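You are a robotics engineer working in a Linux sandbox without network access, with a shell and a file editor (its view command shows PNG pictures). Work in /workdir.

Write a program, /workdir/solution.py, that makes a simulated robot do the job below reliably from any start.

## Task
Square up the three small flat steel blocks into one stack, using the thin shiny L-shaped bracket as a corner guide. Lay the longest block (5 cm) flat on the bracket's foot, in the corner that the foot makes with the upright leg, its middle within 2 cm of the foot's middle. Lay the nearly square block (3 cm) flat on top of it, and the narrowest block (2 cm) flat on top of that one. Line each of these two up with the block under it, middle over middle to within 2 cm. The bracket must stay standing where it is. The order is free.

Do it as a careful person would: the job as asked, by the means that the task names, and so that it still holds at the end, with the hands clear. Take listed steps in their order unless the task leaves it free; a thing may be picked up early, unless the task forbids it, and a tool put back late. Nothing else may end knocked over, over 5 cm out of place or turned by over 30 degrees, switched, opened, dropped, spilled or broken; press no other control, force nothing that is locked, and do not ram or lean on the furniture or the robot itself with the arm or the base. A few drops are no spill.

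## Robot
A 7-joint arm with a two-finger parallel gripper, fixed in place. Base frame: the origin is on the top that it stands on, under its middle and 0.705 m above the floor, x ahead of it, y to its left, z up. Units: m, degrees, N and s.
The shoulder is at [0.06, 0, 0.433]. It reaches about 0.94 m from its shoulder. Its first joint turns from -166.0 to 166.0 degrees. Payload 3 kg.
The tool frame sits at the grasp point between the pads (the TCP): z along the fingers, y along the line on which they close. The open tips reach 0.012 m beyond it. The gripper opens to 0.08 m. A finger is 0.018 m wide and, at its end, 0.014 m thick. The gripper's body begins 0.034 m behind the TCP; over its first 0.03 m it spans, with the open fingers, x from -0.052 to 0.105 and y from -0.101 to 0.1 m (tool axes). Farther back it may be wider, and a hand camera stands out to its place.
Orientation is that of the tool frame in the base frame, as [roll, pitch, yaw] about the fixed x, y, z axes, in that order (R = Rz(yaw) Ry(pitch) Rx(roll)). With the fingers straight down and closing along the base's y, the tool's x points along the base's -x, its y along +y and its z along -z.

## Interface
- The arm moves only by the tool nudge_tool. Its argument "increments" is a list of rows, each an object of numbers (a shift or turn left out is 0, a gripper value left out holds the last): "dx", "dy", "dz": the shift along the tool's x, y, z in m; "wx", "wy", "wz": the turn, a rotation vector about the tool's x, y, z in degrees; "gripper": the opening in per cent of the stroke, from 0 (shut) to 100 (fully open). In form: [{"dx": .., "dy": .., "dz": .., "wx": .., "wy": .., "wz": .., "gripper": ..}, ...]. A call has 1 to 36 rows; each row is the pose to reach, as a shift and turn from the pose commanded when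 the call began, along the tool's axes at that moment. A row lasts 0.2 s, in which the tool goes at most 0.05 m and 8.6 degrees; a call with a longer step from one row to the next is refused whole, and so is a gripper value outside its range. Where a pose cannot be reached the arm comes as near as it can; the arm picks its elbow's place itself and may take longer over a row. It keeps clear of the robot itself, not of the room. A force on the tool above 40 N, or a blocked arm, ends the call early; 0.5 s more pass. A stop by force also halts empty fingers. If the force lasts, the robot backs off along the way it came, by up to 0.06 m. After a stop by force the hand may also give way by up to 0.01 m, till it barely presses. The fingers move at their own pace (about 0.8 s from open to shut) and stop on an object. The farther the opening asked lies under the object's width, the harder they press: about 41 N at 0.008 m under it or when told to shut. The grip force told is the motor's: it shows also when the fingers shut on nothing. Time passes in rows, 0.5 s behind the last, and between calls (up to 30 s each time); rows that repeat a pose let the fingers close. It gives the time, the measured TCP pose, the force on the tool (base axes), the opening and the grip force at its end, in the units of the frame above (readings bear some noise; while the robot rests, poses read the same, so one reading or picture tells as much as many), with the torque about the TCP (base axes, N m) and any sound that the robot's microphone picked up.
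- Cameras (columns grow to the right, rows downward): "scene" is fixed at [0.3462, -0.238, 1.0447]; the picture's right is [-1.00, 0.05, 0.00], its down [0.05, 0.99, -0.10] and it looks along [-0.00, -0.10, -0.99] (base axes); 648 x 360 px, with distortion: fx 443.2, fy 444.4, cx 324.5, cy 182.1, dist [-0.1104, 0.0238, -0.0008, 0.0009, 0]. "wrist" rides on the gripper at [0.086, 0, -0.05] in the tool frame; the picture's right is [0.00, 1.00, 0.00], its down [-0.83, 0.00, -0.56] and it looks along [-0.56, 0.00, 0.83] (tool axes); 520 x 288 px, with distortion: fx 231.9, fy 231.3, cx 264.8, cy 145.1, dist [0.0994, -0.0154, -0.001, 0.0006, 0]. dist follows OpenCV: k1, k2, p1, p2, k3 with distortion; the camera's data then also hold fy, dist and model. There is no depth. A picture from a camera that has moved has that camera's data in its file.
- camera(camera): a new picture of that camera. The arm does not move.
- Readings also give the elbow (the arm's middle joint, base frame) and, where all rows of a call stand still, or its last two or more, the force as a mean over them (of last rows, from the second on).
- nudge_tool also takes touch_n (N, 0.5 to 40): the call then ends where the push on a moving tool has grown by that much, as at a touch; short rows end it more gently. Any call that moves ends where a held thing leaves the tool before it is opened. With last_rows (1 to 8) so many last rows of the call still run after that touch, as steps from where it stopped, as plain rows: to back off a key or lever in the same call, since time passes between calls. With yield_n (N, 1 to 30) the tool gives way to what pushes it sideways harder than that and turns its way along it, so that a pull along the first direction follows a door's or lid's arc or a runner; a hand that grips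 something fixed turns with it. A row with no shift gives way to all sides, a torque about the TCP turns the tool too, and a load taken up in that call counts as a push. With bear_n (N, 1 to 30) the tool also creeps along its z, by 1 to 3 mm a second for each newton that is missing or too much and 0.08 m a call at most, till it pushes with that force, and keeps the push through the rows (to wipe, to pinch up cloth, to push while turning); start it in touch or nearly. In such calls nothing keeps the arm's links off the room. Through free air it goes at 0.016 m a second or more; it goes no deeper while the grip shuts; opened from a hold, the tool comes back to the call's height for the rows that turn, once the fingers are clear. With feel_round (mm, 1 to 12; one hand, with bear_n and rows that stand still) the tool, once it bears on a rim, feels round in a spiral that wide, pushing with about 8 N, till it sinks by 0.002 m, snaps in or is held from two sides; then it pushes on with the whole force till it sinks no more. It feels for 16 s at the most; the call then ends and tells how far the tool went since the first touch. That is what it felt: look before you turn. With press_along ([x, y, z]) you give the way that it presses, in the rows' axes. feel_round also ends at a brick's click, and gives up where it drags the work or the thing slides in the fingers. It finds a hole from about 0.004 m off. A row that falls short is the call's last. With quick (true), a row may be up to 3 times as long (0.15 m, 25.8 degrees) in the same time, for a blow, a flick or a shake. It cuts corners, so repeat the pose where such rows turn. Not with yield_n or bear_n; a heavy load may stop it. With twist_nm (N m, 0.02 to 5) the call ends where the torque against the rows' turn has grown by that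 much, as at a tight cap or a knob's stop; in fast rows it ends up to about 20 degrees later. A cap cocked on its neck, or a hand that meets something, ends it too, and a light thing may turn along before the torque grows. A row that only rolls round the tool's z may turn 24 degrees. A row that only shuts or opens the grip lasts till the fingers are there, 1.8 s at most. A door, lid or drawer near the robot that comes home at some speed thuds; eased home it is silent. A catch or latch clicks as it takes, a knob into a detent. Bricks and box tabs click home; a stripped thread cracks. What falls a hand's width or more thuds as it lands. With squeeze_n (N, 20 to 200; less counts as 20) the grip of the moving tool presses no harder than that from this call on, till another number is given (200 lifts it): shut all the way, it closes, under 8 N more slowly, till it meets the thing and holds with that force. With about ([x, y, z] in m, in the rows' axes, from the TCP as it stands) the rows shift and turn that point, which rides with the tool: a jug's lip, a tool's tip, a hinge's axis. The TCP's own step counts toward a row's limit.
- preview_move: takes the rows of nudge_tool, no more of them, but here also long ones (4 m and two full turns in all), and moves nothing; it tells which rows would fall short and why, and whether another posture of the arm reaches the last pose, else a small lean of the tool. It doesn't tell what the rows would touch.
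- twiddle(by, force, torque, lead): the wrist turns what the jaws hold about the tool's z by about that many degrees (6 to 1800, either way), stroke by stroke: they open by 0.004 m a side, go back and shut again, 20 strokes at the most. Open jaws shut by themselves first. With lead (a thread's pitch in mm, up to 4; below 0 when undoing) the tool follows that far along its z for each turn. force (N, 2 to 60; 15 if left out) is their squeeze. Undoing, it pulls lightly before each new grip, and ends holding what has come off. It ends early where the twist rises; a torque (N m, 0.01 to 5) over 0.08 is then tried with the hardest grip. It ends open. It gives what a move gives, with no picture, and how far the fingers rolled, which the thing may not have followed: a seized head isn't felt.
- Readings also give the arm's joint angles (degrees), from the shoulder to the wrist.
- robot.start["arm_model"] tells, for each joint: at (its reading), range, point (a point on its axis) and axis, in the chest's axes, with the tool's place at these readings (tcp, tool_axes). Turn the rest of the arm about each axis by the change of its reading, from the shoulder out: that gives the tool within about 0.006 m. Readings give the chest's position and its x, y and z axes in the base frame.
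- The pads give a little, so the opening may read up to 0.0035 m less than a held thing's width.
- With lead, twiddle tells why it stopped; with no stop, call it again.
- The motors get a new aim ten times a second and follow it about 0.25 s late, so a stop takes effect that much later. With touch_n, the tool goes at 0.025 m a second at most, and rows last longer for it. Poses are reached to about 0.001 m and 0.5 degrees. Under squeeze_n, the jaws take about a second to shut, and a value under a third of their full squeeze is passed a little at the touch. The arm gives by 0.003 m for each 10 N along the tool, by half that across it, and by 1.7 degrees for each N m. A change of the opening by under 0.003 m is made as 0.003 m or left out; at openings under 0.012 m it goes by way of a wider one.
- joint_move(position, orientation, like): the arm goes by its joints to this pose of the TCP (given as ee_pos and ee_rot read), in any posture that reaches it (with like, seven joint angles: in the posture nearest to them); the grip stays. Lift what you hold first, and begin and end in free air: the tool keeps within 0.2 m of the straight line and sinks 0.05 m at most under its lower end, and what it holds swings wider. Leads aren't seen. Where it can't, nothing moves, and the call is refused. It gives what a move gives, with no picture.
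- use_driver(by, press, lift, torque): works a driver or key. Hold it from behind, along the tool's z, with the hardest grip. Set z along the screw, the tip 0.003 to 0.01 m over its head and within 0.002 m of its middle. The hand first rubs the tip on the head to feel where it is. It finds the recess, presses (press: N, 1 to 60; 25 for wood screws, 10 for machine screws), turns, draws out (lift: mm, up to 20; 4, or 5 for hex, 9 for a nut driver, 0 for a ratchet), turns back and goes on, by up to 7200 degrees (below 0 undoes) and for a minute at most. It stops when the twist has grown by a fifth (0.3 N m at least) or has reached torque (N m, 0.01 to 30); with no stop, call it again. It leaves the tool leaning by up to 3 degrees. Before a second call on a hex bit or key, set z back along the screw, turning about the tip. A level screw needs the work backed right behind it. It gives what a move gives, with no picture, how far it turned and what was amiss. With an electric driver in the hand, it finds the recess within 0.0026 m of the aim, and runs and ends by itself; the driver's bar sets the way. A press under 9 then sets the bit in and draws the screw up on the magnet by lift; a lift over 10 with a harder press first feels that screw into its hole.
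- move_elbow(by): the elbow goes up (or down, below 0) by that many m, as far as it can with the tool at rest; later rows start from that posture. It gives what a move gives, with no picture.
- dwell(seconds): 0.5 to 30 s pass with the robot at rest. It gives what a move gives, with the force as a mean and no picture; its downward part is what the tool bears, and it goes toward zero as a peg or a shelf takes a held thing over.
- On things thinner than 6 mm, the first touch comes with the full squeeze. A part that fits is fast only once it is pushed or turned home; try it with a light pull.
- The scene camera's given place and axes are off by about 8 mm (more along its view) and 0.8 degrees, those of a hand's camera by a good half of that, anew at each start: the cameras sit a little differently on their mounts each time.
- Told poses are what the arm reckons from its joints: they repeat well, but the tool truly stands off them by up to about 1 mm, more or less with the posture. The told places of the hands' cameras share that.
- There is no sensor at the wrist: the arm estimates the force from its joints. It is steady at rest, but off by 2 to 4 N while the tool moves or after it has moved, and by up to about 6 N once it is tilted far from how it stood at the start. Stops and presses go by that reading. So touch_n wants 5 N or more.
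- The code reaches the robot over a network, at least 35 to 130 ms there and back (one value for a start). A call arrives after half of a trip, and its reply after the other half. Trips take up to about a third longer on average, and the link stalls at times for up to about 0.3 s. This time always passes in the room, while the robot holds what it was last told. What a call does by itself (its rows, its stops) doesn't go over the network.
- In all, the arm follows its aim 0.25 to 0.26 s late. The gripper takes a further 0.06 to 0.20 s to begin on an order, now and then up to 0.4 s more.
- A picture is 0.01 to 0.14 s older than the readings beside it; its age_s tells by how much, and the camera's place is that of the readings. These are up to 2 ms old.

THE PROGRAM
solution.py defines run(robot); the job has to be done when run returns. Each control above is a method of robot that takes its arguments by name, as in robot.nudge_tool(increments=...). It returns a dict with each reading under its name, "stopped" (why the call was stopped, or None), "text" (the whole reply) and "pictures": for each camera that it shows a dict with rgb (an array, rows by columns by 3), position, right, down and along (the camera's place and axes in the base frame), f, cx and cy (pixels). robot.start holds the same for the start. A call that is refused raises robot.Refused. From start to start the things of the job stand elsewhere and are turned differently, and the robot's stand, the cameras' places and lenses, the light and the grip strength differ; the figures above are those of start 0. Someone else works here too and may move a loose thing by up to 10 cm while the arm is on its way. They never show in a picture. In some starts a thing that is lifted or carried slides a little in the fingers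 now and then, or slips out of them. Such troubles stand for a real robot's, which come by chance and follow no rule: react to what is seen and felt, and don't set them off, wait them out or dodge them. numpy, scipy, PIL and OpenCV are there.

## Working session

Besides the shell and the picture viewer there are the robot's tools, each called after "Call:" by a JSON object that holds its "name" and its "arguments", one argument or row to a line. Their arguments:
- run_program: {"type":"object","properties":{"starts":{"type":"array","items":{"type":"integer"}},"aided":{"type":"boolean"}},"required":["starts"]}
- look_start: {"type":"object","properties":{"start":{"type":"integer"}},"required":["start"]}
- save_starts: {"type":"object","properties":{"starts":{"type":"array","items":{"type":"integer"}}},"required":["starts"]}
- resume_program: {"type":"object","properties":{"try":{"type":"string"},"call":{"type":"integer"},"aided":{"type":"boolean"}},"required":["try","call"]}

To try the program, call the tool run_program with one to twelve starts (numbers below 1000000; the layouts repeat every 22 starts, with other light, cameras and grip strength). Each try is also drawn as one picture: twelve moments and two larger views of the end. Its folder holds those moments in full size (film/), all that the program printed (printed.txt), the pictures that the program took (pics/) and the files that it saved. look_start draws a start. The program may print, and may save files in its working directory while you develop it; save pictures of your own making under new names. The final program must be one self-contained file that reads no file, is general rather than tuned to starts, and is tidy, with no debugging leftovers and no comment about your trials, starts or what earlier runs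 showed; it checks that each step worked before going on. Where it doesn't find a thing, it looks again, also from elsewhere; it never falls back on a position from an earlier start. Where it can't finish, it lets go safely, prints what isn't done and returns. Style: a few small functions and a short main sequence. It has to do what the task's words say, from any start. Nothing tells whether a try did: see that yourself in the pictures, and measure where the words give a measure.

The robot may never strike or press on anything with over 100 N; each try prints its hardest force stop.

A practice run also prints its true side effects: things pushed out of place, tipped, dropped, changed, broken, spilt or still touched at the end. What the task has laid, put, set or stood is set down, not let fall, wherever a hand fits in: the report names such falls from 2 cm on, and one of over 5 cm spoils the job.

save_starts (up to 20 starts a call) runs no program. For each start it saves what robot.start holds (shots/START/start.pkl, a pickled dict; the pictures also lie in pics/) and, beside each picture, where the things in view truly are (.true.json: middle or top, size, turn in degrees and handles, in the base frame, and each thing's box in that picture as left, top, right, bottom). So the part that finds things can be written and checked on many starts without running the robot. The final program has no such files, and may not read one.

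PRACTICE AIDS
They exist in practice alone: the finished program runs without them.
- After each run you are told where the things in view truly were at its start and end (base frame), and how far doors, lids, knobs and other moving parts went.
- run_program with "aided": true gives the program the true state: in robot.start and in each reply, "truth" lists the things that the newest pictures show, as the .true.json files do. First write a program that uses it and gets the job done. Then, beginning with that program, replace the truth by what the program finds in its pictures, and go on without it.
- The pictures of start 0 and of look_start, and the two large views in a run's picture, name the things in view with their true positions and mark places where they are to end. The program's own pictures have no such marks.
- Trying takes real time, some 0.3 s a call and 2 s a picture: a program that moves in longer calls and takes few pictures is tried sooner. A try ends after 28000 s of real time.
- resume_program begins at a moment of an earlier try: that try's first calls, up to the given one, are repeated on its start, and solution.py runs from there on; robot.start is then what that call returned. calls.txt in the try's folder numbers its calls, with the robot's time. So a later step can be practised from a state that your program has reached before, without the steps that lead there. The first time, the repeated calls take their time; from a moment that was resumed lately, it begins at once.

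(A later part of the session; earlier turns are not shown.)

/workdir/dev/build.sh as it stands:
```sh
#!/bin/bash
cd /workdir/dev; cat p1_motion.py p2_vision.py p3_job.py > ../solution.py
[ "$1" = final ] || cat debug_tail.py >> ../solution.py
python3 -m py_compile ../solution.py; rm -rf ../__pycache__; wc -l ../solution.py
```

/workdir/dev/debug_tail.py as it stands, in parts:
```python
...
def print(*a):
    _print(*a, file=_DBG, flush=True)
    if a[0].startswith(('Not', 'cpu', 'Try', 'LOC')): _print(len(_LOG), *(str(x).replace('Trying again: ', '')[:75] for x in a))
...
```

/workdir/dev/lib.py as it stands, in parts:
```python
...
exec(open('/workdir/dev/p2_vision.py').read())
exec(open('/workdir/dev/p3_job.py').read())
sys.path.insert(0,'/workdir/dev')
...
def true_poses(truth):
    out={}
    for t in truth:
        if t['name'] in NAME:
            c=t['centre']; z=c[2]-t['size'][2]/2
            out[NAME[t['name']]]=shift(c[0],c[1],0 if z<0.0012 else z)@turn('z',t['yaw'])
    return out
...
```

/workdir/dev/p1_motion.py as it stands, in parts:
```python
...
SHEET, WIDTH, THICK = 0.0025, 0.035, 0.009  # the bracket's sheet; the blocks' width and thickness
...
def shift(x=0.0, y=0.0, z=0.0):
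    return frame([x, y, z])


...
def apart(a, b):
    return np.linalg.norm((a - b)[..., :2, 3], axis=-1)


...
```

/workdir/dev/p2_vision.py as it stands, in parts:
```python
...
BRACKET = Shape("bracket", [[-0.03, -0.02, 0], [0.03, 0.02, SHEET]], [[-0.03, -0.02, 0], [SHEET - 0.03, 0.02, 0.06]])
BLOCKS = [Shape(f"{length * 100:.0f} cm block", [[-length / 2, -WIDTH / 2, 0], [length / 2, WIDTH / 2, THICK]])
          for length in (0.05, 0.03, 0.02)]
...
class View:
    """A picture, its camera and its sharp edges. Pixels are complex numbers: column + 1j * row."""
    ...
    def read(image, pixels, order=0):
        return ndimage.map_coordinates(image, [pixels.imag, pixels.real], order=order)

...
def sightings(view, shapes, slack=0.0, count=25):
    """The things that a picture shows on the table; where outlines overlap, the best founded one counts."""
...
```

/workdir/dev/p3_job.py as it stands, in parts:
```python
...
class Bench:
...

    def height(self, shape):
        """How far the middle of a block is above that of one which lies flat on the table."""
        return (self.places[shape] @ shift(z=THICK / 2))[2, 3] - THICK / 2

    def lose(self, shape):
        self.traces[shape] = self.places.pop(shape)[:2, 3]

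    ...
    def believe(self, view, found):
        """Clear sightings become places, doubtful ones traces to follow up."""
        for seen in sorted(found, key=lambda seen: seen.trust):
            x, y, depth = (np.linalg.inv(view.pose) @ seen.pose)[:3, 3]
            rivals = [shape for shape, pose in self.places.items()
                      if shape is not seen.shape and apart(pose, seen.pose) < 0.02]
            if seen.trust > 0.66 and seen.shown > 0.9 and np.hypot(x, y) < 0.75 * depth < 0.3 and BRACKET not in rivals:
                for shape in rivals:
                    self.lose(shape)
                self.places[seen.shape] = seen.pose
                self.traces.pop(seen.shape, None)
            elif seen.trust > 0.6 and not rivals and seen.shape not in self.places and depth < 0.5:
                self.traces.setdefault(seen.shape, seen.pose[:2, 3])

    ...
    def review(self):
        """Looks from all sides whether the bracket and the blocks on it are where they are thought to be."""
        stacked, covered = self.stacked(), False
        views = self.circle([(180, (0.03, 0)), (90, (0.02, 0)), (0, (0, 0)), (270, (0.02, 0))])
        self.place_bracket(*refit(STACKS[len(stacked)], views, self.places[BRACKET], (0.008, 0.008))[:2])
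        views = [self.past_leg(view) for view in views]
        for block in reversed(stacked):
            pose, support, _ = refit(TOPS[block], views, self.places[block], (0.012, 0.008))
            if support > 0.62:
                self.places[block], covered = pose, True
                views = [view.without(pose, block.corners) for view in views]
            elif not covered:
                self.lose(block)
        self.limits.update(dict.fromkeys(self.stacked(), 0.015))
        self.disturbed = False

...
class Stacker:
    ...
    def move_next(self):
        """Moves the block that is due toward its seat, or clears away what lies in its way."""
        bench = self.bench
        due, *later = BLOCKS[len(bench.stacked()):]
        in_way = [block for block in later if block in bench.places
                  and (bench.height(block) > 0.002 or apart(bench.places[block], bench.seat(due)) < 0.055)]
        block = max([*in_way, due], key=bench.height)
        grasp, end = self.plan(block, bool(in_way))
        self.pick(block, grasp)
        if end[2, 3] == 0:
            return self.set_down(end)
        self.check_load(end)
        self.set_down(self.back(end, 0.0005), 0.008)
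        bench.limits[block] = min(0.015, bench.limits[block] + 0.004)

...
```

```bash
cd /workdir/dev; python3 - <<'E'
s=open('p3_job.py').read()
s=s.replace('''        """How far the middle of a block is above that of one which lies flat on the table."""
        return (self.places[shape] @ shift(z=THICK / 2))[2, 3] - THICK / 2
''','''        """How far a block is raised from lying flat on the table, in steps of 2 mm."""
        return max(0, round(((self.places[block] @ shift(z=THICK / 2))[2, 3] - THICK / 2) / 0.002))
''').replace("def height(self, shape)","def height(self, block)").replace("bench.height(block) > 0.002","bench.height(block) > 0")
a=s.index("        for seen in sorted(found, key=lambda seen: seen.trust):"); b=s.index("            x, y, depth = ")
s=s[:a]+'''        for shape in {seen.shape: None for seen in found}:
            seen = max((seen for seen in found if seen.shape is shape), key=lambda seen: seen.trust + seen.shown)
'''+s[b:]
s=s.replace('''            rivals = [shape for shape, pose in self.places.items()
                      if shape is not seen.shape and apart(pose, seen.pose) < 0.02]
''','''            rivals = [other for other, pose in self.places.items() if other is not shape and apart(pose, seen.pose) < 0.02]
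''')
s=s.replace('''                for shape in rivals:
                    self.lose(shape)
                self.places[seen.shape] = seen.pose
                self.traces.pop(seen.shape, None)
            elif seen.trust > 0.6 and not rivals and seen.shape not in self.places and depth < 0.5:
                self.traces.setdefault(seen.shape, seen.pose[:2, 3])''','''                for other in rivals:
                    self.lose(other)
                self.places[shape] = seen.pose
            elif seen.trust > 0.6 and not rivals and shape not in self.places and depth < 0.5:
                self.traces.setdefault(shape, seen.pose[:2, 3])''')
s=s.replace("support > 0.62:","support > 0.64:")
open('p3_job.py','w').write(s)
E
cat > t24.py <<'E'
from lib import *
for n in range(0,40):
    st=pickle.load(open(f'../shots/{n}/start.pkl','rb'))
    tr=json.load(open(glob.glob(f'../shots/{n}/pics/*scene*.true.json')[0]))
    tr=tr['things'] if isinstance(tr,dict) else tr
    T=true_poses(tr); v=View(st['pictures']['scene'])
    h=sorted(sightings(v,[BRACKET,*BLOCKS],count=100),key=lambda s:-s.trust)
    print(n,len(T),' '.join(('*' if any(apart(s.pose,p)<.04 for p in T.values()) else '(%.2f,%.2f)'%tuple(s.pose[:2,3]))+'%.2f'%s.trust for s in h if s.trust>.5))
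E
python3 t24.py; ./build.sh
```

```text
0 4 *0.93 *0.89 *0.84 *0.84 (0.95,-0.27)0.65 (-0.41,-0.11)0.55 (0.15,-0.59)0.55 (0.12,-0.01)0.51 (0.19,0.05)0.51
1 4 *0.94 *0.88 *0.84 *0.81 (0.51,0.21)0.70 (0.30,0.90)0.59 (0.43,0.66)0.58 (0.50,0.92)0.58 (0.16,0.49)0.57 (0.51,0.58)0.55 (0.56,0.57)0.50
2 4 *0.95 *0.94 *0.81 (0.75,0.23)0.77 *0.76 (0.24,0.67)0.65 (0.30,0.19)0.59
3 4 *0.98 *0.95 *0.94 *0.86 (0.21,0.19)0.57 (0.21,0.45)0.55 (0.44,0.45)0.52
4 4 *0.88 *0.86 *0.85 *0.84 (1.28,0.28)0.57 (0.92,0.50)0.51
5 4 *0.92 *0.87 *0.85 *0.82 (0.94,0.21)0.59 (0.53,-0.22)0.58 (0.87,0.21)0.55 (0.72,0.20)0.55 (0.46,-0.10)0.53 (0.24,0.19)0.52 (0.52,-0.45)0.50
6 4 *0.95 *0.92 *0.85 *0.83 (0.46,0.53)0.65 *0.55 (0.21,0.49)0.54 *0.52 (0.17,0.61)0.51
7 4 *0.90 *0.89 *0.85 (0.79,0.54)0.67 (0.41,0.66)0.65 (0.93,0.50)0.64 (0.89,0.51)0.61 (0.29,-0.38)0.61 (0.57,0.57)0.56 (0.39,0.67)0.56 (0.14,0.49)0.54 (0.17,0.61)0.52 (1.16,0.45)0.50
8 4 *0.87 *0.85 *0.82 *0.67 (-0.19,0.44)0.55 (-0.14,0.32)0.53 (0.32,0.97)0.51
9 4 *0.96 *0.84 *0.83 *0.78 (0.19,0.59)0.70 (0.16,0.46)0.56 (0.44,0.65)0.51
10 4 *0.88 *0.86 *0.83 (0.18,0.64)0.82 (0.53,0.15)0.67 (0.94,0.49)0.61 *0.61 (0.47,0.28)0.58 (0.89,0.51)0.56 (0.41,0.67)0.54 (0.67,0.80)0.53 (0.92,0.37)0.53 (0.58,0.56)0.52 (0.90,0.24)0.51 (0.26,0.79)0.51 (0.80,0.53)0.51
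11 4 *0.97 *0.89 *0.79 *0.71 (0.21,0.62)0.62 (-0.07,0.11)0.59 (0.17,0.33)0.57 (0.20,0.49)0.52 (0.89,0.21)0.50 (0.21,0.20)0.50
12 4 *0.87 *0.86 *0.82 (0.37,-0.27)0.79 *0.77 (0.49,0.62)0.74 (0.48,0.62)0.66 (0.61,0.51)0.59 (0.97,0.32)0.56 (0.65,0.52)0.53 (0.96,0.48)0.53 (0.69,0.18)0.50
13 4 *0.85 *0.82 *0.82 *0.77 (0.63,0.64)0.68 (0.80,0.55)0.61 (0.64,0.65)0.57 (0.80,0.54)0.56 (0.72,0.55)0.54 (1.01,0.59)0.52 (0.21,0.47)0.51 (0.40,0.60)0.51
14 4 *0.95 *0.87 *0.75 *0.70 (0.13,0.67)0.57 (0.39,-0.31)0.56
15 4 *0.84 *0.79 (0.39,-0.39)0.73 *0.73 (0.87,0.21)0.64 *0.61 (0.13,0.60)0.59
16 4 *0.91 *0.87 *0.82 *0.81 (0.72,-0.39)0.58 (0.95,-0.41)0.57 (-0.61,-0.25)0.56 (-0.57,-0.25)0.54 (0.77,-0.39)0.52
17 4 *0.93 *0.91 *0.84 *0.80 (0.61,0.56)0.64 (0.92,0.51)0.61 (0.97,0.49)0.56 (0.44,0.66)0.55 (0.93,0.21)0.54
18 4 *0.74 *0.73 (0.56,0.53)0.72 (0.50,0.11)0.67 (0.87,0.50)0.64 *0.62 (0.40,0.63)0.62 (0.88,0.22)0.60 (0.43,0.24)0.56 (0.89,0.33)0.56 (0.23,-0.13)0.56 (0.93,0.50)0.56 (0.77,0.59)0.55 (0.66,0.87)0.53 (0.64,0.75)0.53 (0.87,0.47)0.52
19 4 *0.93 *0.90 *0.89 *0.86 (0.20,0.20)0.84 (0.93,0.26)0.59 (0.89,0.23)0.58 (0.58,-0.33)0.55 (0.37,-0.41)0.51
20 4 *0.95 *0.86 *0.82 (0.02,0.41)0.74 (0.59,-0.29)0.70 (0.11,-0.50)0.70 (0.32,0.13)0.59 (0.27,0.01)0.59 *0.58
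21 4 *0.90 *0.84 *0.78 (0.15,0.65)0.74 (0.19,0.60)0.68 *0.66 (0.20,0.45)0.61 (0.51,0.55)0.61 (0.21,0.19)0.61 (0.15,0.59)0.56 (0.92,0.25)0.54 (0.42,0.66)0.53
22 4 *0.90 *0.83 *0.77 *0.67 (0.94,-0.26)0.62 (-0.36,-0.45)0.61 (1.27,-0.75)0.57 (-0.51,-0.52)0.56 (0.92,-0.23)0.55
23 4 *0.91 *0.90 *0.84 *0.67 (0.94,0.49)0.58 (0.57,0.56)0.57 (0.90,0.21)0.54 (0.88,0.51)0.53
24 4 *0.91 *0.90 *0.83 *0.73 (-0.15,0.31)0.62 (0.58,-0.28)0.51
25 4 *0.93 *0.89 *0.89 *0.84 (0.49,0.38)0.62
26 4 *0.87 *0.87 *0.85 *0.85 (0.42,0.66)0.74 (0.41,0.73)0.63 (0.54,0.74)0.57 (0.93,0.27)0.57 (0.18,0.49)0.56 (0.82,0.22)0.53 (0.14,0.69)0.53 (0.18,-0.22)0.53 (0.20,0.62)0.52 (0.51,0.55)0.51
27 4 *0.95 *0.91 *0.85 *0.83 (0.45,0.15)0.63 (0.88,0.20)0.58 (0.72,0.19)0.58 (0.37,0.05)0.56 (0.95,0.21)0.53 (0.29,0.04)0.51 (0.99,0.24)0.51
28 4 *0.92 *0.90 *0.89 *0.79 (0.25,0.19)0.74 (0.40,-0.20)0.63 (0.40,0.20)0.61 (0.45,-0.33)0.60 (0.94,0.22)0.57 (0.32,-0.62)0.55 (0.23,-0.20)0.54 (0.58,0.05)0.52 (0.87,0.21)0.51 (0.69,0.23)0.51
29 4 *0.97 *0.95 *0.85 *0.79 (0.20,0.63)0.56 (0.18,0.50)0.52
30 4 *0.87 *0.85 *0.83 (0.42,0.89)0.72 (0.08,-0.14)0.72 *0.59 (0.49,0.79)0.58 (0.42,0.32)0.56 (0.00,0.29)0.52 (0.12,0.40)0.50
31 4 *0.90 *0.87 *0.84 *0.80 (0.79,0.62)0.64 (0.92,0.26)0.61 (0.39,0.68)0.61 (0.58,0.92)0.60 (0.50,0.58)0.58 (0.66,-0.54)0.56 (0.40,0.76)0.56 (0.11,-0.12)0.54 (0.44,0.67)0.52 (0.57,0.55)0.51 (0.90,0.37)0.51
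32 4 *0.93 *0.90 *0.88 *0.83 (0.38,-0.22)0.51
33 4 *0.94 *0.89 *0.79 *0.70 (0.42,0.65)0.69 (0.91,0.51)0.66 (0.95,0.49)0.66 (0.37,-0.47)0.66 (0.82,0.53)0.60 (0.60,0.57)0.59 (0.27,0.77)0.58 (0.41,0.76)0.57 (0.55,0.57)0.57 (0.51,0.57)0.57 (0.40,0.72)0.54 (0.17,0.48)0.54 (0.14,0.32)0.52 (0.92,0.55)0.52 (0.13,0.70)0.52 (0.87,0.61)0.51 (0.68,0.79)0.51 (0.14,0.68)0.51 (0.09,-0.11)0.50
34 4 *0.92 *0.87 *0.81 (0.70,0.21)0.75 (0.47,0.64)0.68 (0.22,0.46)0.57 (0.42,0.17)0.57 (0.19,0.32)0.55 (0.26,0.59)0.50
35 4 *0.92 *0.87 *0.87 *0.85 (1.14,0.25)0.60 (1.09,0.22)0.57
36 4 *0.85 *0.82 *0.67 (0.53,0.26)0.63 *0.57 (0.59,0.54)0.57 (0.90,0.48)0.56 (0.92,0.35)0.53 (0.15,0.31)0.53 (0.54,0.70)0.51
37 4 *0.90 *0.89 *0.76 *0.71 (0.56,0.56)0.66 (0.72,1.09)0.66 (0.67,1.09)0.65 (0.92,0.49)0.60 (0.89,0.24)0.58 (0.87,0.49)0.54 (0.40,0.66)0.52 (0.89,0.34)0.52
38 4 *0.89 *0.87 *0.87 (0.81,-0.55)0.81 (0.12,-1.16)0.79 (0.57,-0.79)0.67 (0.72,-0.40)0.63 (0.47,-0.09)0.63 (0.16,-1.21)0.56 (0.54,-0.76)0.55 (0.67,-0.33)0.53
39 4 *0.92 *0.72 *0.70 *0.68 (0.88,0.20)0.56 (0.36,-0.15)0.55 (0.89,0.50)0.52 (0.92,0.48)0.51
903 ../solution.py
```

Call:
{"name": "run_program", "arguments": {
  "starts": [30,31,32,33,35,36,37,38,39,40,41,42],
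  "aided": true
}}

```text
start 30: the program ran to its end; ended at 465 s after 266 calls; force stops 0; side effects: none; picture: runs/014_start30/film.png
truly, at the start (base frame, m): 50 mm gauge block middle [0.612, 0.554, 0.005], turned 135.0 degrees; angle bracket middle [0.511, 0.512, 0.03], turned 146.0 degrees; 30 mm gauge block middle [0.168, 0.291, 0.005], turned -45.0 degrees; 20 mm gauge block middle [0.205, 0.252, 0.005], turned -178.0 degrees; scanner power key middle [0.009, 0.289, 0.07], slid to -0.0 (shut 0.0, open 0.002); scanner scan key middle [-0.019, 0.317, 0.07], slid to -0.0 (shut 0.0, open 0.002); lens shutter middle [0.049, 0.483, 0.037], slid to 0.0 (shut 0.0, open 0.034)
truly, at the end (base frame, m): 50 mm gauge block middle [0.513, 0.511, 0.007], turned -35.0 degrees; angle bracket middle [0.511, 0.512, 0.03], turned 146.0 degrees; 30 mm gauge block middle [0.513, 0.509, 0.016], turned -35.0 degrees; 20 mm gauge block middle [0.513, 0.51, 0.025], turned -35.0 degrees; turntable switch middle [0.409, 0.703, 0.039], slid to 0.0 (shut 0.0, open 0.018); primed door hinge half middle [0.489, 0.799, 0.029], turned 65.0 degrees; scanning turntable middle [0.287, 0.732, 0.015], turned 45.0 degrees; turntable plate middle [0.276, 0.742, 0.037], turned to 0.0 degrees (shut 0.0, open 360.0); cast bearing flange middle [0.396, 0.905, 0.025], turned 45.0 degrees
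truly, parts that move: scanner power key slides from 0 (shut) to 2 (open) mm: -0 at the start, -0 to -0 on the way, -0 at the end; scanner scan key slides from 0 (shut) to 2 (open) mm: -0 at the start, -0 to -0 on the way, -0 at the end; lens shutter slides from 0 (shut) to 34 (open) mm: 0 at the start, 0 to 0 on the way, 0 at the end; battery latch turns from 0 (shut) to 90 (open) degrees: 0 at the start, 0 to 0 on the way, 0 at the end; turntable switch slides from 0 (shut) to 18 (open) mm: 0 at the start, 0 to 0 on the way, 0 at the end; turntable plate turns from 0 (shut) to 360 (open) degrees: 0 at the start, 0 to 0 on the way, 0 at the end
24 the hand met something on its way to the 3 cm block
30 the hand met something on its way to the 3 cm block
36 the hand met something on its way to the 3 cm block
43 the hand met something on its way to the 3 cm block
70 cpu 18.06840698

start 31: the program ran to its end; ended at 294 s after 175 calls; force stops 0; side effects: none; picture: runs/014_start31/film.png
truly, at the start (base frame, m): 50 mm gauge block middle [0.828, -0.114, 0.005], turned 131.0 degrees; angle bracket middle [0.621, -0.002, 0.03], turned 40.0 degrees; 30 mm gauge block middle [0.284, 0.032, 0.005], turned -147.0 degrees; 20 mm gauge block middle [0.553, -0.027, 0.005], turned -50.0 degrees
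truly, at the end (base frame, m): 50 mm gauge block middle [0.621, -0.004, 0.007], turned 39.0 degrees; angle bracket middle [0.621, -0.002, 0.03], turned 40.0 degrees; 30 mm gauge block middle [0.62, -0.003, 0.016], turned -140.0 degrees; 20 mm gauge block middle [0.62, -0.003, 0.025], turned 40.0 degrees; turntable switch middle [0.786, 0.208, 0.039], slid to 0.0 (shut 0.0, open 0.018); scanning turntable middle [0.72, 0.315, 0.015], turned 0.0 degrees; turntable plate middle [0.72, 0.33, 0.037], turned to 0.0 degrees (shut 0.0, open 360.0); primed door hinge half middle [0.91, 0.22, 0.029], turned 20.0 degrees
truly, parts that move: scanner power key slides from 0 (shut) to 2 (open) mm: -0 at the start, -0 to -0 on the way, -0 at the end; scanner scan key slides from 0 (shut) to 2 (open) mm: -0 at the start, -0 to -0 on the way, -0 at the end; lens shutter slides from 0 (shut) to 34 (open) mm: 0 at the start, 0 to 0 on the way, 0 at the end; turntable switch slides from 0 (shut) to 18 (open) mm: 0 at the start, 0 to 0 on the way, 0 at the end; turntable plate turns from 0 (shut) to 360 (open) degrees: 0 at the start, 0 to 0 on the way, 0 at the end; battery latch turns from 0 (shut) to 90 (open) degrees: 0 at the start, 0 to 0 on the way, 0 at the end
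29 the held thing left the tool; the commanded pose is now the measured one
36 stopped in row 5: the held thing left the tool; the commanded pose is now t
48 cpu 14.594764006

start 32: the program ran to its end; ended at 93 s after 98 calls; force stops 0; side effects: none; picture: runs/014_start32/film.png
truly, at the start (base frame, m): 50 mm gauge block middle [0.879, 0.004, 0.005], turned 111.0 degrees; angle bracket middle [0.735, 0.101, 0.03], turned 86.0 degrees; 30 mm gauge block middle [0.609, -0.084, 0.005], turned 158.0 degrees; 20 mm gauge block middle [0.511, 0.002, 0.005], turned -112.0 degrees; scanner power key middle [0.211, 0.198, 0.07], slid to -0.0 (shut 0.0, open 0.002)
truly, at the end (base frame, m): 50 mm gauge block middle [0.94, -0.019, 0.005], turned 112.0 degrees; 30 mm gauge block middle [0.609, -0.084, 0.005], turned 158.0 degrees; 20 mm gauge block middle [0.511, 0.002, 0.005], turned -112.0 degrees; primed door hinge half middle [0.91, 0.22, 0.029], turned 20.0 degrees; turntable switch middle [0.786, 0.208, 0.039], slid to 0.0 (shut 0.0, open 0.018); microfibre cloth middle [1.127, 0.248, 0.003], its own corners [[1.027, 0.145, 0.003], [1.224, 0.146, 0.003], [1.224, 0.344, 0.003], [1.027, 0.343, 0.004]], 100% lying open; scanning turntable middle [0.72, 0.315, 0.015], turned 0.0 degrees; turntable plate middle [0.72, 0.33, 0.037], turned to 0.0 degrees (shut 0.0, open 360.0)
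truly, parts that move: scanner power key slides from 0 (shut) to 2 (open) mm: -0 at the start, -0 to -0 on the way, -0 at the end; turntable switch slides from 0 (shut) to 18 (open) mm: 0 at the start, 0 to 0 on the way, 0 at the end; turntable plate turns from 0 (shut) to 360 (open) degrees: 0 at the start, 0 to 0 on the way, 0 at the end; lens shutter slides from 0 (shut) to 34 (open) mm: 0 at the start, 0 to 0 on the way, 0 at the end
10 the 5 cm block is not where it was
11 there is no way to move the 5 cm block
12 there is no way to move the 5 cm block
13 there is no way to move the 5 cm block
14 there is no way to move the 5 cm block
15 there is no way to move the 5 cm block
16 there is no way to move the 5 cm block
17 there is no way to move the 5 cm block
18 there is no way to move the 5 cm block
19 there is no way to move the 5 cm block
20 there is no way to move the 5 cm block
21 there is no way to move the 5 cm block
22 there is no way to move the 5 cm block
23 there is no way to move the 5 cm block
24 there is no way to move the 5 cm block
25 there is no way to move the 5 cm block
26 there is no way to move the 5 cm block
27 there is no way to move the 5 cm block
28 there is no way to move the 5 cm block
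29 there is no way to move the 5 cm block
30 there is no way to move the 5 cm block
31 there is no way to move the 5 cm block
32 there is no way to move the 5 cm block
33 there is no way to move the 5 cm block
33 Not done: the 5 cm block is not on the stack.
33 Not done: the 3 cm block is not on the stack.
33 Not done: the 2 cm block is not on the stack.
33 cpu 15.102387282

start 33: the program ran to its end; ended at 315 s after 191 calls; force stops 0; side effects: none; picture: runs/014_start33/film.png
truly, at the start (base frame, m): 50 mm gauge block middle [0.758, 0.08, 0.005], turned -89.0 degrees; angle bracket middle [0.405, -0.051, 0.03], turned -92.0 degrees; 30 mm gauge block middle [0.29, -0.06, 0.005], turned 45.0 degrees; 20 mm gauge block middle [0.361, 0.092, 0.005], turned 87.0 degrees
truly, at the end (base frame, m): 50 mm gauge block middle [0.405, -0.051, 0.007], turned 88.0 degrees; angle bracket middle [0.405, -0.051, 0.03], turned -92.0 degrees; 30 mm gauge block middle [0.405, -0.05, 0.016], turned -92.0 degrees; 20 mm gauge block middle [0.405, -0.05, 0.025], turned 88.0 degrees; scanner power key middle [0.211, 0.198, 0.07], slid to -0.0 (shut 0.0, open 0.002); scanner scan key middle [0.211, 0.238, 0.07], slid to -0.0 (shut 0.0, open 0.002); lens shutter middle [0.376, 0.307, 0.037], slid to 0.0 (shut 0.0, open 0.034); red scanner panel middle [0.251, 0.32, 0.05], turned 0.0 degrees
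truly, parts that move: scanner power key slides from 0 (shut) to 2 (open) mm: -0 at the start, -0 to -0 on the way, -0 at the end; scanner scan key slides from 0 (shut) to 2 (open) mm: -0 at the start, -0 to -0 on the way, -0 at the end; lens shutter slides from 0 (shut) to 34 (open) mm: 0 at the start, 0 to 0 on the way, 0 at the end; battery latch turns from 0 (shut) to 90 (open) degrees: 0 at the start, 0 to 0 on the way, 0 at the end; turntable plate turns from 0 (shut) to 360 (open) degrees: 0 at the start, 0 to 0 on the way, 0 at the end; matting spray trigger turns from 0 (shut) to 20 (open) degrees: -0 at the start, -0 to -0 on the way, -0 at the end; turntable switch slides from 0 (shut) to 18 (open) mm: 0 at the start, 0 to 0 on the way, 0 at the end
19 stopped in row 4: the held thing left the tool; the commanded pose is now t
26 the 3 cm block is not where it was
49 cpu 13.389297723

start 35: the program ran to its end; ended at 267 s after 177 calls; force stops 0; side effects: none; picture: runs/014_start35/film.png
truly, at the start (base frame, m): 50 mm gauge block middle [0.879, 0.083, 0.005], turned 32.0 degrees; angle bracket middle [0.769, 0.047, 0.03], turned -147.0 degrees; 30 mm gauge block middle [0.421, 0.105, 0.005], turned 87.0 degrees; 20 mm gauge block middle [0.572, 0.078, 0.005], turned -126.0 degrees; scanner scan key middle [0.411, 0.238, 0.07], slid to -0.0 (shut 0.0, open 0.002); scanner power key middle [0.411, 0.198, 0.07], slid to -0.0 (shut 0.0, open 0.002); battery latch middle [0.406, 0.405, 0.106], turned to 0.0 degrees (shut 0.0, open 90.0); red scanner panel middle [0.451, 0.32, 0.05], turned 0.0 degrees; battery pack middle [0.406, 0.425, 0.084], turned 0.0 degrees; lens shutter middle [0.576, 0.307, 0.037], slid to 0.0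 (shut 0.0, open 0.034)
truly, at the end (base frame, m): 50 mm gauge block middle [0.771, 0.048, 0.007], turned 33.0 degrees; angle bracket middle [0.77, 0.047, 0.03], turned -147.0 degrees; 30 mm gauge block middle [0.772, 0.048, 0.016], turned 33.0 degrees; 20 mm gauge block middle [0.771, 0.049, 0.025], turned -146.0 degrees; turntable switch middle [0.986, 0.208, 0.039], slid to 0.0 (shut 0.0, open 0.018); lens shutter middle [0.576, 0.307, 0.037], slid to 0.0 (shut 0.0, open 0.034); scanning turntable middle [0.92, 0.315, 0.015], turned 0.0 degrees; turntable plate middle [0.92, 0.33, 0.037], turned to 0.0 degrees (shut 0.0, open 360.0); scanner power key middle [0.411, 0.198, 0.07], slid to -0.0 (shut 0.0, open 0.002); scanner scan key middle [0.411, 0.238, 0.07], slid to -0.0 (shut 0.0, open 0.002); red scanner panel middle [0.451, 0.32, 0.05], turned 0.0 degrees; primed door hinge half middle [1.11, 0.22, 0.029], turned 20.0 degrees
truly, parts that move: scanner scan key slides from 0 (shut) to 2 (open) mm: -0 at the start, -0 to -0 on the way, -0 at the end; scanner power key slides from 0 (shut) to 2 (open) mm: -0 at the start, -0 to -0 on the way, -0 at the end; battery latch turns from 0 (shut) to 90 (open) degrees: 0 at the start, 0 to 0 on the way, 0 at the end; lens shutter slides from 0 (shut) to 34 (open) mm: 0 at the start, 0 to 0 on the way, 0 at the end; turntable plate turns from 0 (shut) to 360 (open) degrees: 0 at the start, 0 to 0 on the way, 0 at the end; turntable switch slides from 0 (shut) to 18 (open) mm: 0 at the start, 0 to 0 on the way, 0 at the end
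10 the 5 cm block is not where it was
41 cpu 10.37473694

start 36: the program ran to its end; ended at 180 s after 115 calls; force stops 0; side effects: none; picture: runs/014_start36/film.png
truly, at the start (base frame, m): 50 mm gauge block middle [0.624, -0.112, 0.005], turned 162.0 degrees; angle bracket middle [0.708, -0.094, 0.03], turned 164.0 degrees; 30 mm gauge block middle [0.619, 0.041, 0.005], turned 18.0 degrees; 20 mm gauge block middle [0.378, -0.081, 0.005], turned -157.0 degrees; lens shutter middle [0.376, 0.307, 0.037], slid to 0.0 (shut 0.0, open 0.034); scanner power key middle [0.211, 0.198, 0.07], slid to -0.0 (shut 0.0, open 0.002); scanner scan key middle [0.211, 0.238, 0.07], slid to -0.0 (shut 0.0, open 0.002); red scanner panel middle [0.251, 0.32, 0.05], turned 0.0 degrees; turntable plate middle [0.72, 0.33, 0.037], turned to 0.0 degrees (shut 0.0, open 360.0); scanning turntable middle [0.72, 0.315, 0.015], turned 0.0 degrees; turntable switch middle [0.786, 0.208, 0.039], slid to 0.0 (shut 0.0, open 0.018)
truly, at the end (base frame, m): 50 mm gauge block middle [0.712, -0.094, 0.007], turned -16.0 degrees; angle bracket middle [0.709, -0.094, 0.03], turned 164.0 degrees; 30 mm gauge block middle [0.712, -0.094, 0.016], turned 163.0 degrees; 20 mm gauge block middle [0.713, -0.094, 0.025], turned -16.0 degrees; turntable switch middle [0.786, 0.208, 0.039], slid to 0.0 (shut 0.0, open 0.018); primed door hinge half middle [0.91, 0.22, 0.029], turned 20.0 degrees; scanning turntable middle [0.72, 0.315, 0.015], turned 0.0 degrees; turntable plate middle [0.72, 0.33, 0.037], turned to 0.0 degrees (shut 0.0, open 360.0)
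truly, parts that move: lens shutter slides from 0 (shut) to 34 (open) mm: 0 at the start, 0 to 0 on the way, 0 at the end; scanner power key slides from 0 (shut) to 2 (open) mm: -0 at the start, -0 to -0 on the way, -0 at the end; scanner scan key slides from 0 (shut) to 2 (open) mm: -0 at the start, -0 to -0 on the way, -0 at the end; turntable plate turns from 0 (shut) to 360 (open) degrees: 0 at the start, 0 to 0 on the way, 0 at the end; turntable switch slides from 0 (shut) to 18 (open) mm: 0 at the start, 0 to 0 on the way, 0 at the end
31 cpu 8.467776471

start 37: the program ran to its end; ended at 204 s after 119 calls; force stops 0; side effects: none; picture: runs/014_start37/film.png
truly, at the start (base frame, m): 50 mm gauge block middle [0.892, 0.056, 0.005], turned -42.0 degrees; angle bracket middle [0.497, 0.091, 0.03], turned 20.0 degrees; 30 mm gauge block middle [0.633, -0.019, 0.005], turned -26.0 degrees; 20 mm gauge block middle [0.703, 0.026, 0.005], turned 84.0 degrees; lens shutter middle [0.376, 0.307, 0.037], slid to 0.0 (shut 0.0, open 0.034); red scanner panel middle [0.251, 0.32, 0.05], turned 0.0 degrees; bright steel bracket middle [0.55, 0.56, 0.02], turned 0.0 degrees; calibration block middle [0.42, 0.67, 0.045], turned 8.0 degrees; matting spray trigger middle [0.53, 0.699, 0.18], turned to -0.0 degrees (shut 0.0, open 20.0); turntable plate middle [0.72, 0.33, 0.037], turned to 0.0 degrees (shut 0.0, open 360.0); battery pack middle [0.152, 0.65, 0.047], turned 0.0 degrees; scanning turntable middle [0.72, 0.315, 0.015], turned 0.0 degrees
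truly, at the end (base frame, m): 50 mm gauge block middle [0.496, 0.09, 0.007], turned -159.0 degrees; angle bracket middle [0.497, 0.091, 0.03], turned 20.0 degrees; 30 mm gauge block middle [0.495, 0.09, 0.016], turned -160.0 degrees; 20 mm gauge block middle [0.495, 0.09, 0.025], turned 19.0 degrees; lens shutter middle [0.376, 0.307, 0.037], slid to 0.0 (shut 0.0, open 0.034); turntable switch middle [0.786, 0.208, 0.039], slid to 0.0 (shut 0.0, open 0.018); scanning turntable middle [0.72, 0.315, 0.015], turned 0.0 degrees; turntable plate middle [0.72, 0.33, 0.037], turned to 0.0 degrees (shut 0.0, open 360.0); scanner power key middle [0.211, 0.198, 0.07], slid to -0.0 (shut 0.0, open 0.002); red scanner panel middle [0.251, 0.32, 0.05], turned 0.0 degrees; primed door hinge half middle [0.91, 0.22, 0.029], turned 20.0 degrees
truly, parts that move: lens shutter slides from 0 (shut) to 34 (open) mm: 0 at the start, 0 to 0 on the way, 0 at the end; matting spray trigger turns from 0 (shut) to 20 (open) degrees: -0 at the start, -0 to -0 on the way, -0 at the end; turntable plate turns from 0 (shut) to 360 (open) degrees: 0 at the start, 0 to 0 on the way, 0 at the end; turntable switch slides from 0 (shut) to 18 (open) mm: 0 at the start, 0 to 0 on the way, 0 at the end; scanner power key slides from 0 (shut) to 2 (open) mm: -0 at the start, -0 to -0 on the way, -0 at the end
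31 cpu 9.217838657

start 38: the program ran to its end; ended at 109 s after 112 calls; force stops 0; side effects: none; picture: runs/014_start38/film.png
truly, at the start (base frame, m): 50 mm gauge block middle [0.532, -0.673, 0.005], turned 169.0 degrees; angle bracket middle [0.234, -0.303, 0.03], turned -178.0 degrees; 30 mm gauge block middle [0.258, -0.17, 0.005], turned -89.0 degrees; 20 mm gauge block middle [0.289, -0.442, 0.005], turned 6.0 degrees; turntable plate middle [0.672, -0.205, 0.037], turned to 0.0 degrees (shut 0.0, open 360.0); scanning turntable middle [0.661, -0.216, 0.015], turned -45.0 degrees; turntable switch middle [0.632, -0.338, 0.039], slid to 0.0 (shut 0.0, open 0.018); lens shutter middle [0.412, 0.022, 0.037], slid to 0.0 (shut 0.0, open 0.034); primed door hinge half middle [0.728, -0.418, 0.029], turned -25.0 degrees; bright steel bracket middle [0.714, 0.078, 0.02], turned -45.0 degrees; lab beaker middle [0.863, -0.127, 0.048], turned -45.0 degrees; red scanner panel middle [0.333, 0.12, 0.05], turned -45.0 degrees; cast bearing flange middle [0.834, -0.325, 0.025], turned -45.0 degrees; scanner scan key middle [0.247, 0.09, 0.07], slid to -0.0 (shut 0.0, open 0.002); scanner power key middle [0.218, 0.062, 0.07], slid to -0.0 (shut 0.0, open 0.002)
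truly, at the end (base frame, m): 50 mm gauge block middle [0.608, -0.71, 0.005], turned 167.0 degrees; angle bracket middle [0.234, -0.303, 0.03], turned -178.0 degrees; 30 mm gauge block middle [0.258, -0.17, 0.005], turned -89.0 degrees; turntable switch middle [0.632, -0.338, 0.039], slid to 0.0 (shut 0.0, open 0.018); primed door hinge half middle [0.728, -0.418, 0.029], turned -25.0 degrees
truly, parts that move: turntable plate turns from 0 (shut) to 360 (open) degrees: 0 at the start, 0 to 0 on the way, 0 at the end; turntable switch slides from 0 (shut) to 18 (open) mm: 0 at the start, 0 to 0 on the way, 0 at the end; lens shutter slides from 0 (shut) to 34 (open) mm: 0 at the start, 0 to 0 on the way, 0 at the end; scanner scan key slides from 0 (shut) to 2 (open) mm: -0 at the start, -0 to -0 on the way, -0 at the end; scanner power key slides from 0 (shut) to 2 (open) mm: -0 at the start, -0 to -0 on the way, -0 at the end
13 the 5 cm block is not where it was
14 there is no way to move the 5 cm block
15 there is no way to move the 5 cm block
16 there is no way to move the 5 cm block
17 there is no way to move the 5 cm block
18 there is no way to move the 5 cm block
19 there is no way to move the 5 cm block
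20 there is no way to move the 5 cm block
21 there is no way to move the 5 cm block
22 there is no way to move the 5 cm block
23 there is no way to move the 5 cm block
24 there is no way to move the 5 cm block
25 there is no way to move the 5 cm block
26 there is no way to move the 5 cm block
27 there is no way to move the 5 cm block
28 there is no way to move the 5 cm block
29 there is no way to move the 5 cm block
30 there is no way to move the 5 cm block
31 there is no way to move the 5 cm block
32 there is no way to move the 5 cm block
33 there is no way to move the 5 cm block
34 there is no way to move the 5 cm block
35 there is no way to move the 5 cm block
36 there is no way to move the 5 cm block
36 Not done: the 5 cm block is not on the stack.
36 Not done: the 3 cm block is not on the stack.
36 Not done: the 2 cm block is not on the stack.
36 cpu 18.381183473

start 39: the program ran to its end; ended at 258 s after 151 calls; force stops 0; side effects: none; picture: runs/014_start39/film.png
truly, at the start (base frame, m): 50 mm gauge block middle [0.886, 0.023, 0.005], turned -34.0 degrees; angle bracket middle [0.502, 0.025, 0.03], turned -96.0 degrees; 30 mm gauge block middle [0.317, 0.058, 0.005], turned -148.0 degrees; 20 mm gauge block middle [0.7, -0.099, 0.005], turned 76.0 degrees; turntable switch middle [0.786, 0.208, 0.039], slid to 0.0 (shut 0.0, open 0.018); lens shutter middle [0.376, 0.307, 0.037], slid to 0.0 (shut 0.0, open 0.034); turntable plate middle [0.72, 0.33, 0.037], turned to 0.0 degrees (shut 0.0, open 360.0); scanning turntable middle [0.72, 0.315, 0.015], turned 0.0 degrees; scanner power key middle [0.211, 0.198, 0.07], slid to -0.0 (shut 0.0, open 0.002); red scanner panel middle [0.251, 0.32, 0.05], turned 0.0 degrees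; scanner scan key middle [0.211, 0.238, 0.07], slid to -0.0 (shut 0.0, open 0.002); primed door hinge half middle [0.91, 0.22, 0.029], turned 20.0 degrees
truly, at the end (base frame, m): 50 mm gauge block middle [0.502, 0.028, 0.007], turned 85.0 degrees; angle bracket middle [0.502, 0.026, 0.03], turned -95.0 degrees; 30 mm gauge block middle [0.503, 0.029, 0.016], turned -95.0 degrees; 20 mm gauge block middle [0.503, 0.029, 0.025], turned -94.0 degrees; scanner power key middle [0.211, 0.198, 0.07], slid to -0.0 (shut 0.0, open 0.002); lens shutter middle [0.376, 0.307, 0.037], slid to 0.0 (shut 0.0, open 0.034); red scanner panel middle [0.251, 0.32, 0.05], turned 0.0 degrees; turntable switch middle [0.786, 0.208, 0.039], slid to 0.0 (shut 0.0, open 0.018); scanning turntable middle [0.72, 0.315, 0.015], turned 0.0 degrees; turntable plate middle [0.72, 0.33, 0.037], turned to 0.0 degrees (shut 0.0, open 360.0)
truly, parts that move: turntable switch slides from 0 (shut) to 18 (open) mm: 0 at the start, 0 to 0 on the way, 0 at the end; lens shutter slides from 0 (shut) to 34 (open) mm: 0 at the start, 0 to 0 on the way, 0 at the end; turntable plate turns from 0 (shut) to 360 (open) degrees: 0 at the start, 0 to 0 on the way, 0 at the end; scanner power key slides from 0 (shut) to 2 (open) mm: -0 at the start, -0 to -0 on the way, -0 at the end; scanner scan key slides from 0 (shut) to 2 (open) mm: -0 at the start, -0 to -0 on the way, -0 at the end
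38 cpu 10.932101939999999

start 40: the program ran to its end; ended at 319 s after 200 calls; force stops 0; side effects: none; picture: runs/014_start40/film.png
truly, at the start (base frame, m): 50 mm gauge block middle [0.882, -0.108, 0.005], turned 118.0 degrees; angle bracket middle [0.615, -0.042, 0.03], turned 154.0 degrees; 30 mm gauge block middle [0.296, -0.108, 0.005], turned -82.0 degrees; 20 mm gauge block middle [0.679, 0.018, 0.005], turned 7.0 degrees
truly, at the end (base frame, m): 50 mm gauge block middle [0.616, -0.042, 0.007], turned 154.0 degrees; angle bracket middle [0.615, -0.042, 0.03], turned 154.0 degrees; 30 mm gauge block middle [0.617, -0.042, 0.016], turned 153.0 degrees; 20 mm gauge block middle [0.618, -0.043, 0.025], turned 153.0 degrees; turntable switch middle [0.786, 0.208, 0.039], slid to 0.0 (shut 0.0, open 0.018); scanning turntable middle [0.72, 0.315, 0.015], turned 0.0 degrees; turntable plate middle [0.72, 0.33, 0.037], turned to 0.0 degrees (shut 0.0, open 360.0); primed door hinge half middle [0.91, 0.22, 0.029], turned 20.0 degrees; lens shutter middle [0.376, 0.307, 0.037], slid to 0.0 (shut 0.0, open 0.034)
truly, parts that move: turntable switch slides from 0 (shut) to 18 (open) mm: 0 at the start, 0 to 0 on the way, 0 at the end; lens shutter slides from 0 (shut) to 34 (open) mm: 0 at the start, 0 to 0 on the way, 0 at the end; turntable plate turns from 0 (shut) to 360 (open) degrees: 0 at the start, 0 to 0 on the way, 0 at the end; matting spray trigger turns from 0 (shut) to 20 (open) degrees: -0 at the start, -0 to -0 on the way, -0 at the end
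17 stopped in row 4: the held thing left the tool; the commanded pose is now t
24 stopped in row 4: the held thing left the tool; the commanded pose is now t
52 cpu 12.723844831000001

start 41: the program ran to its end; ended at 641 s after 396 calls; force stops 1, the hardest at 40 N; side effects: gauge block tipped; picture: runs/014_start41/film.png
truly, at the start (base frame, m): 50 mm gauge block middle [0.72, -0.077, 0.005], turned -66.0 degrees; angle bracket middle [0.813, 0.091, 0.03], turned -161.0 degrees; 30 mm gauge block middle [0.282, 0.041, 0.005], turned -18.0 degrees; 20 mm gauge block middle [0.355, -0.106, 0.005], turned 141.0 degrees; red scanner panel middle [0.251, 0.32, 0.05], turned 0.0 degrees; turntable plate middle [0.72, 0.33, 0.037], turned to 0.0 degrees (shut 0.0, open 360.0); scanning turntable middle [0.72, 0.315, 0.015], turned 0.0 degrees; turntable switch middle [0.786, 0.208, 0.039], slid to 0.0 (shut 0.0, open 0.018); bright steel bracket middle [0.55, 0.56, 0.02], turned 0.0 degrees
truly, at the end (base frame, m): 50 mm gauge block middle [0.816, 0.092, 0.007], turned 19.0 degrees; angle bracket middle [0.814, 0.091, 0.03], turned -161.0 degrees; 30 mm gauge block middle [0.817, 0.092, 0.016], turned -161.0 degrees; 20 mm gauge block middle [0.752, 0.049, 0.018], turned 144.0 degrees; turntable switch middle [0.786, 0.208, 0.039], slid to 0.0 (shut 0.0, open 0.018); primed door hinge half middle [0.91, 0.22, 0.029], turned 20.0 degrees; scanning turntable middle [0.72, 0.315, 0.015], turned 0.0 degrees; turntable plate middle [0.72, 0.33, 0.037], turned to 0.0 degrees (shut 0.0, open 360.0); cast bearing flange middle [0.92, 0.36, 0.025], turned 0.0 degrees
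truly, parts that move: turntable plate turns from 0 (shut) to 360 (open) degrees: 0 at the start, 0 to 0 on the way, 0 at the end; turntable switch slides from 0 (shut) to 18 (open) mm: 0 at the start, 0 to 0 on the way, 0 at the end; scanner power key slides from 0 (shut) to 2 (open) mm: -0 at the start, -0 to -0 on the way, -0 at the end; lens shutter slides from 0 (shut) to 34 (open) mm: 0 at the start, 0 to 0 on the way, 0 at the end; battery latch turns from 0 (shut) to 90 (open) degrees: 0 at the start, 0 to 0 on the way, 0 at the end
10 stopped in row 4: the held thing left the tool; the commanded pose is now t
17 stopped in row 7: the held thing left the tool; the commanded pose is now t
17 stopped in row 1: the force on the tool passed its limit at 40 N (the readi
40 the held thing left the tool; the commanded pose is now the measured one
48 LOCATE 2 cm block [0.3316 -0.1385 0.0088] yaw -137.0 tilt 89 support 0.33
52 the 2 cm block is not where it was
57 the held thing left the tool; the commanded pose is now the measured one
65 LOCATE 2 cm block [0.7486 0.0461 0.0169] yaw -36.2 tilt 90 support 0.81
65 there is no way to move the 2 cm block
69 LOCATE 2 cm block [0.7541 0.0533 0.0167] yaw -36.0 tilt 90 support 0.80
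69 there is no way to move the 2 cm block
73 LOCATE 2 cm block [0.7485 0.0458 0.0167] yaw -36.8 tilt 90 support 0.87
73 there is no way to move the 2 cm block
77 LOCATE 2 cm block [0.7485 0.0461 0.0168] yaw -37.2 tilt 90 support 0.82
77 there is no way to move the 2 cm block
81 LOCATE 2 cm block [0.7486 0.0463 0.0168] yaw -36.9 tilt 90 support 0.81
81 there is no way to move the 2 cm block
85 LOCATE 2 cm block [0.7486 0.0459 0.0170] yaw -34.4 tilt 90 support 0.82
85 there is no way to move the 2 cm block
89 LOCATE 2 cm block [0.7485 0.0460 0.0169] yaw -36.7 tilt 90 support 0.84
89 there is no way to move the 2 cm block
93 LOCATE 2 cm block [0.7483 0.0461 0.0168] yaw -36.4 tilt 90 support 0.82
93 there is no way to move the 2 cm block
97 LOCATE 2 cm block [0.7484 0.0461 0.0168] yaw -36.7 tilt 90 support 0.80
97 there is no way to move the 2 cm block
101 LOCATE 2 cm block [0.7537 0.0537 0.0171] yaw -34.0 tilt 90 support 0.82
101 there is no way to move the 2 cm block
105 LOCATE 2 cm block [0.7486 0.0460 0.0170] yaw -35.0 tilt 90 support 0.87
105 there is no way to move the 2 cm block
109 LOCATE 2 cm block [0.7485 0.0459 0.0168] yaw -34.6 tilt 90 support 0.81
109 there is no way to move the 2 cm block
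113 LOCATE 2 cm block [0.7486 0.0459 0.0169] yaw -34.4 tilt 90 support 0.83
113 there is no way to move the 2 cm block
117 LOCATE 2 cm block [0.7539 0.0532 0.0170] yaw -37.6 tilt 90 support 0.81
117 there is no way to move the 2 cm block
121 LOCATE 2 cm block [0.7485 0.0461 0.0167] yaw -37.2 tilt 90 support 0.84
121 there is no way to move the 2 cm block
125 LOCATE 2 cm block [0.7536 0.0533 0.0169] yaw -35.4 tilt 90 support 0.84
125 there is no way to move the 2 cm block
125 Not done: the 2 cm block is not on the stack.
125 cpu 42.445025487

start 42: the program ran to its end; ended at 288 s after 173 calls; force stops 0; side effects: none; picture: runs/014_start42/film.png
truly, at the start (base frame, m): 50 mm gauge block middle [0.502, -0.565, 0.005], turned -158.0 degrees; angle bracket middle [0.364, -0.389, 0.03], turned -148.0 degrees; 30 mm gauge block middle [0.12, -0.223, 0.005], turned 5.0 degrees; 20 mm gauge block middle [0.418, -0.31, 0.005], turned 163.0 degrees; lens shutter middle [0.483, -0.049, 0.037], slid to 0.0 (shut 0.0, open 0.034); scanner power key middle [0.289, -0.009, 0.07], slid to -0.0 (shut 0.0, open 0.002); scanner scan key middle [0.317, 0.019, 0.07], slid to -0.0 (shut 0.0, open 0.002); red scanner panel middle [0.403, 0.049, 0.05], turned -45.0 degrees; battery latch middle [0.432, 0.141, 0.106], turned to 0.0 degrees (shut 0.0, open 90.0); battery pack middle [0.446, 0.155, 0.084], turned -45.0 degrees; turntable plate middle [0.743, -0.275, 0.037], turned to 0.0 degrees (shut 0.0, open 360.0); scanning turntable middle [0.732, -0.286, 0.015], turned -45.0 degrees; turntable switch middle [0.703, -0.408, 0.039], slid to 0.0 (shut 0.0, open 0.018); bright steel bracket middle [0.785, 0.007, 0.02], turned -45.0 degrees
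truly, at the end (base frame, m): 50 mm gauge block middle [0.366, -0.388, 0.007], turned 31.0 degrees; angle bracket middle [0.364, -0.388, 0.03], turned -149.0 degrees; 30 mm gauge block middle [0.366, -0.388, 0.016], turned 31.0 degrees; 20 mm gauge block middle [0.365, -0.388, 0.025], turned 32.0 degrees; turntable switch middle [0.703, -0.408, 0.039], slid to 0.0 (shut 0.0, open 0.018); scanning turntable middle [0.732, -0.286, 0.015], turned -45.0 degrees
truly, parts that move: lens shutter slides from 0 (shut) to 34 (open) mm: 0 at the start, 0 to 0 on the way, 0 at the end; scanner power key slides from 0 (shut) to 2 (open) mm: -0 at the start, -0 to -0 on the way, -0 at the end; scanner scan key slides from 0 (shut) to 2 (open) mm: -0 at the start, -0 to -0 on the way, -0 at the end; battery latch turns from 0 (shut) to 90 (open) degrees: 0 at the start, 0 to 0 on the way, 0 at the end; turntable plate turns from 0 (shut) to 360 (open) degrees: 0 at the start, 0 to 0 on the way, 0 at the end; turntable switch slides from 0 (shut) to 18 (open) mm: 0 at the start, 0 to 0 on the way, 0 at the end
18 the 3 cm block is not where it was
21 stopped in row 4: the held thing left the tool; the commanded pose is now t
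36 stopped in row 4: the held thing left the tool; the commanded pose is now t
48 cpu 13.042136526999998
```

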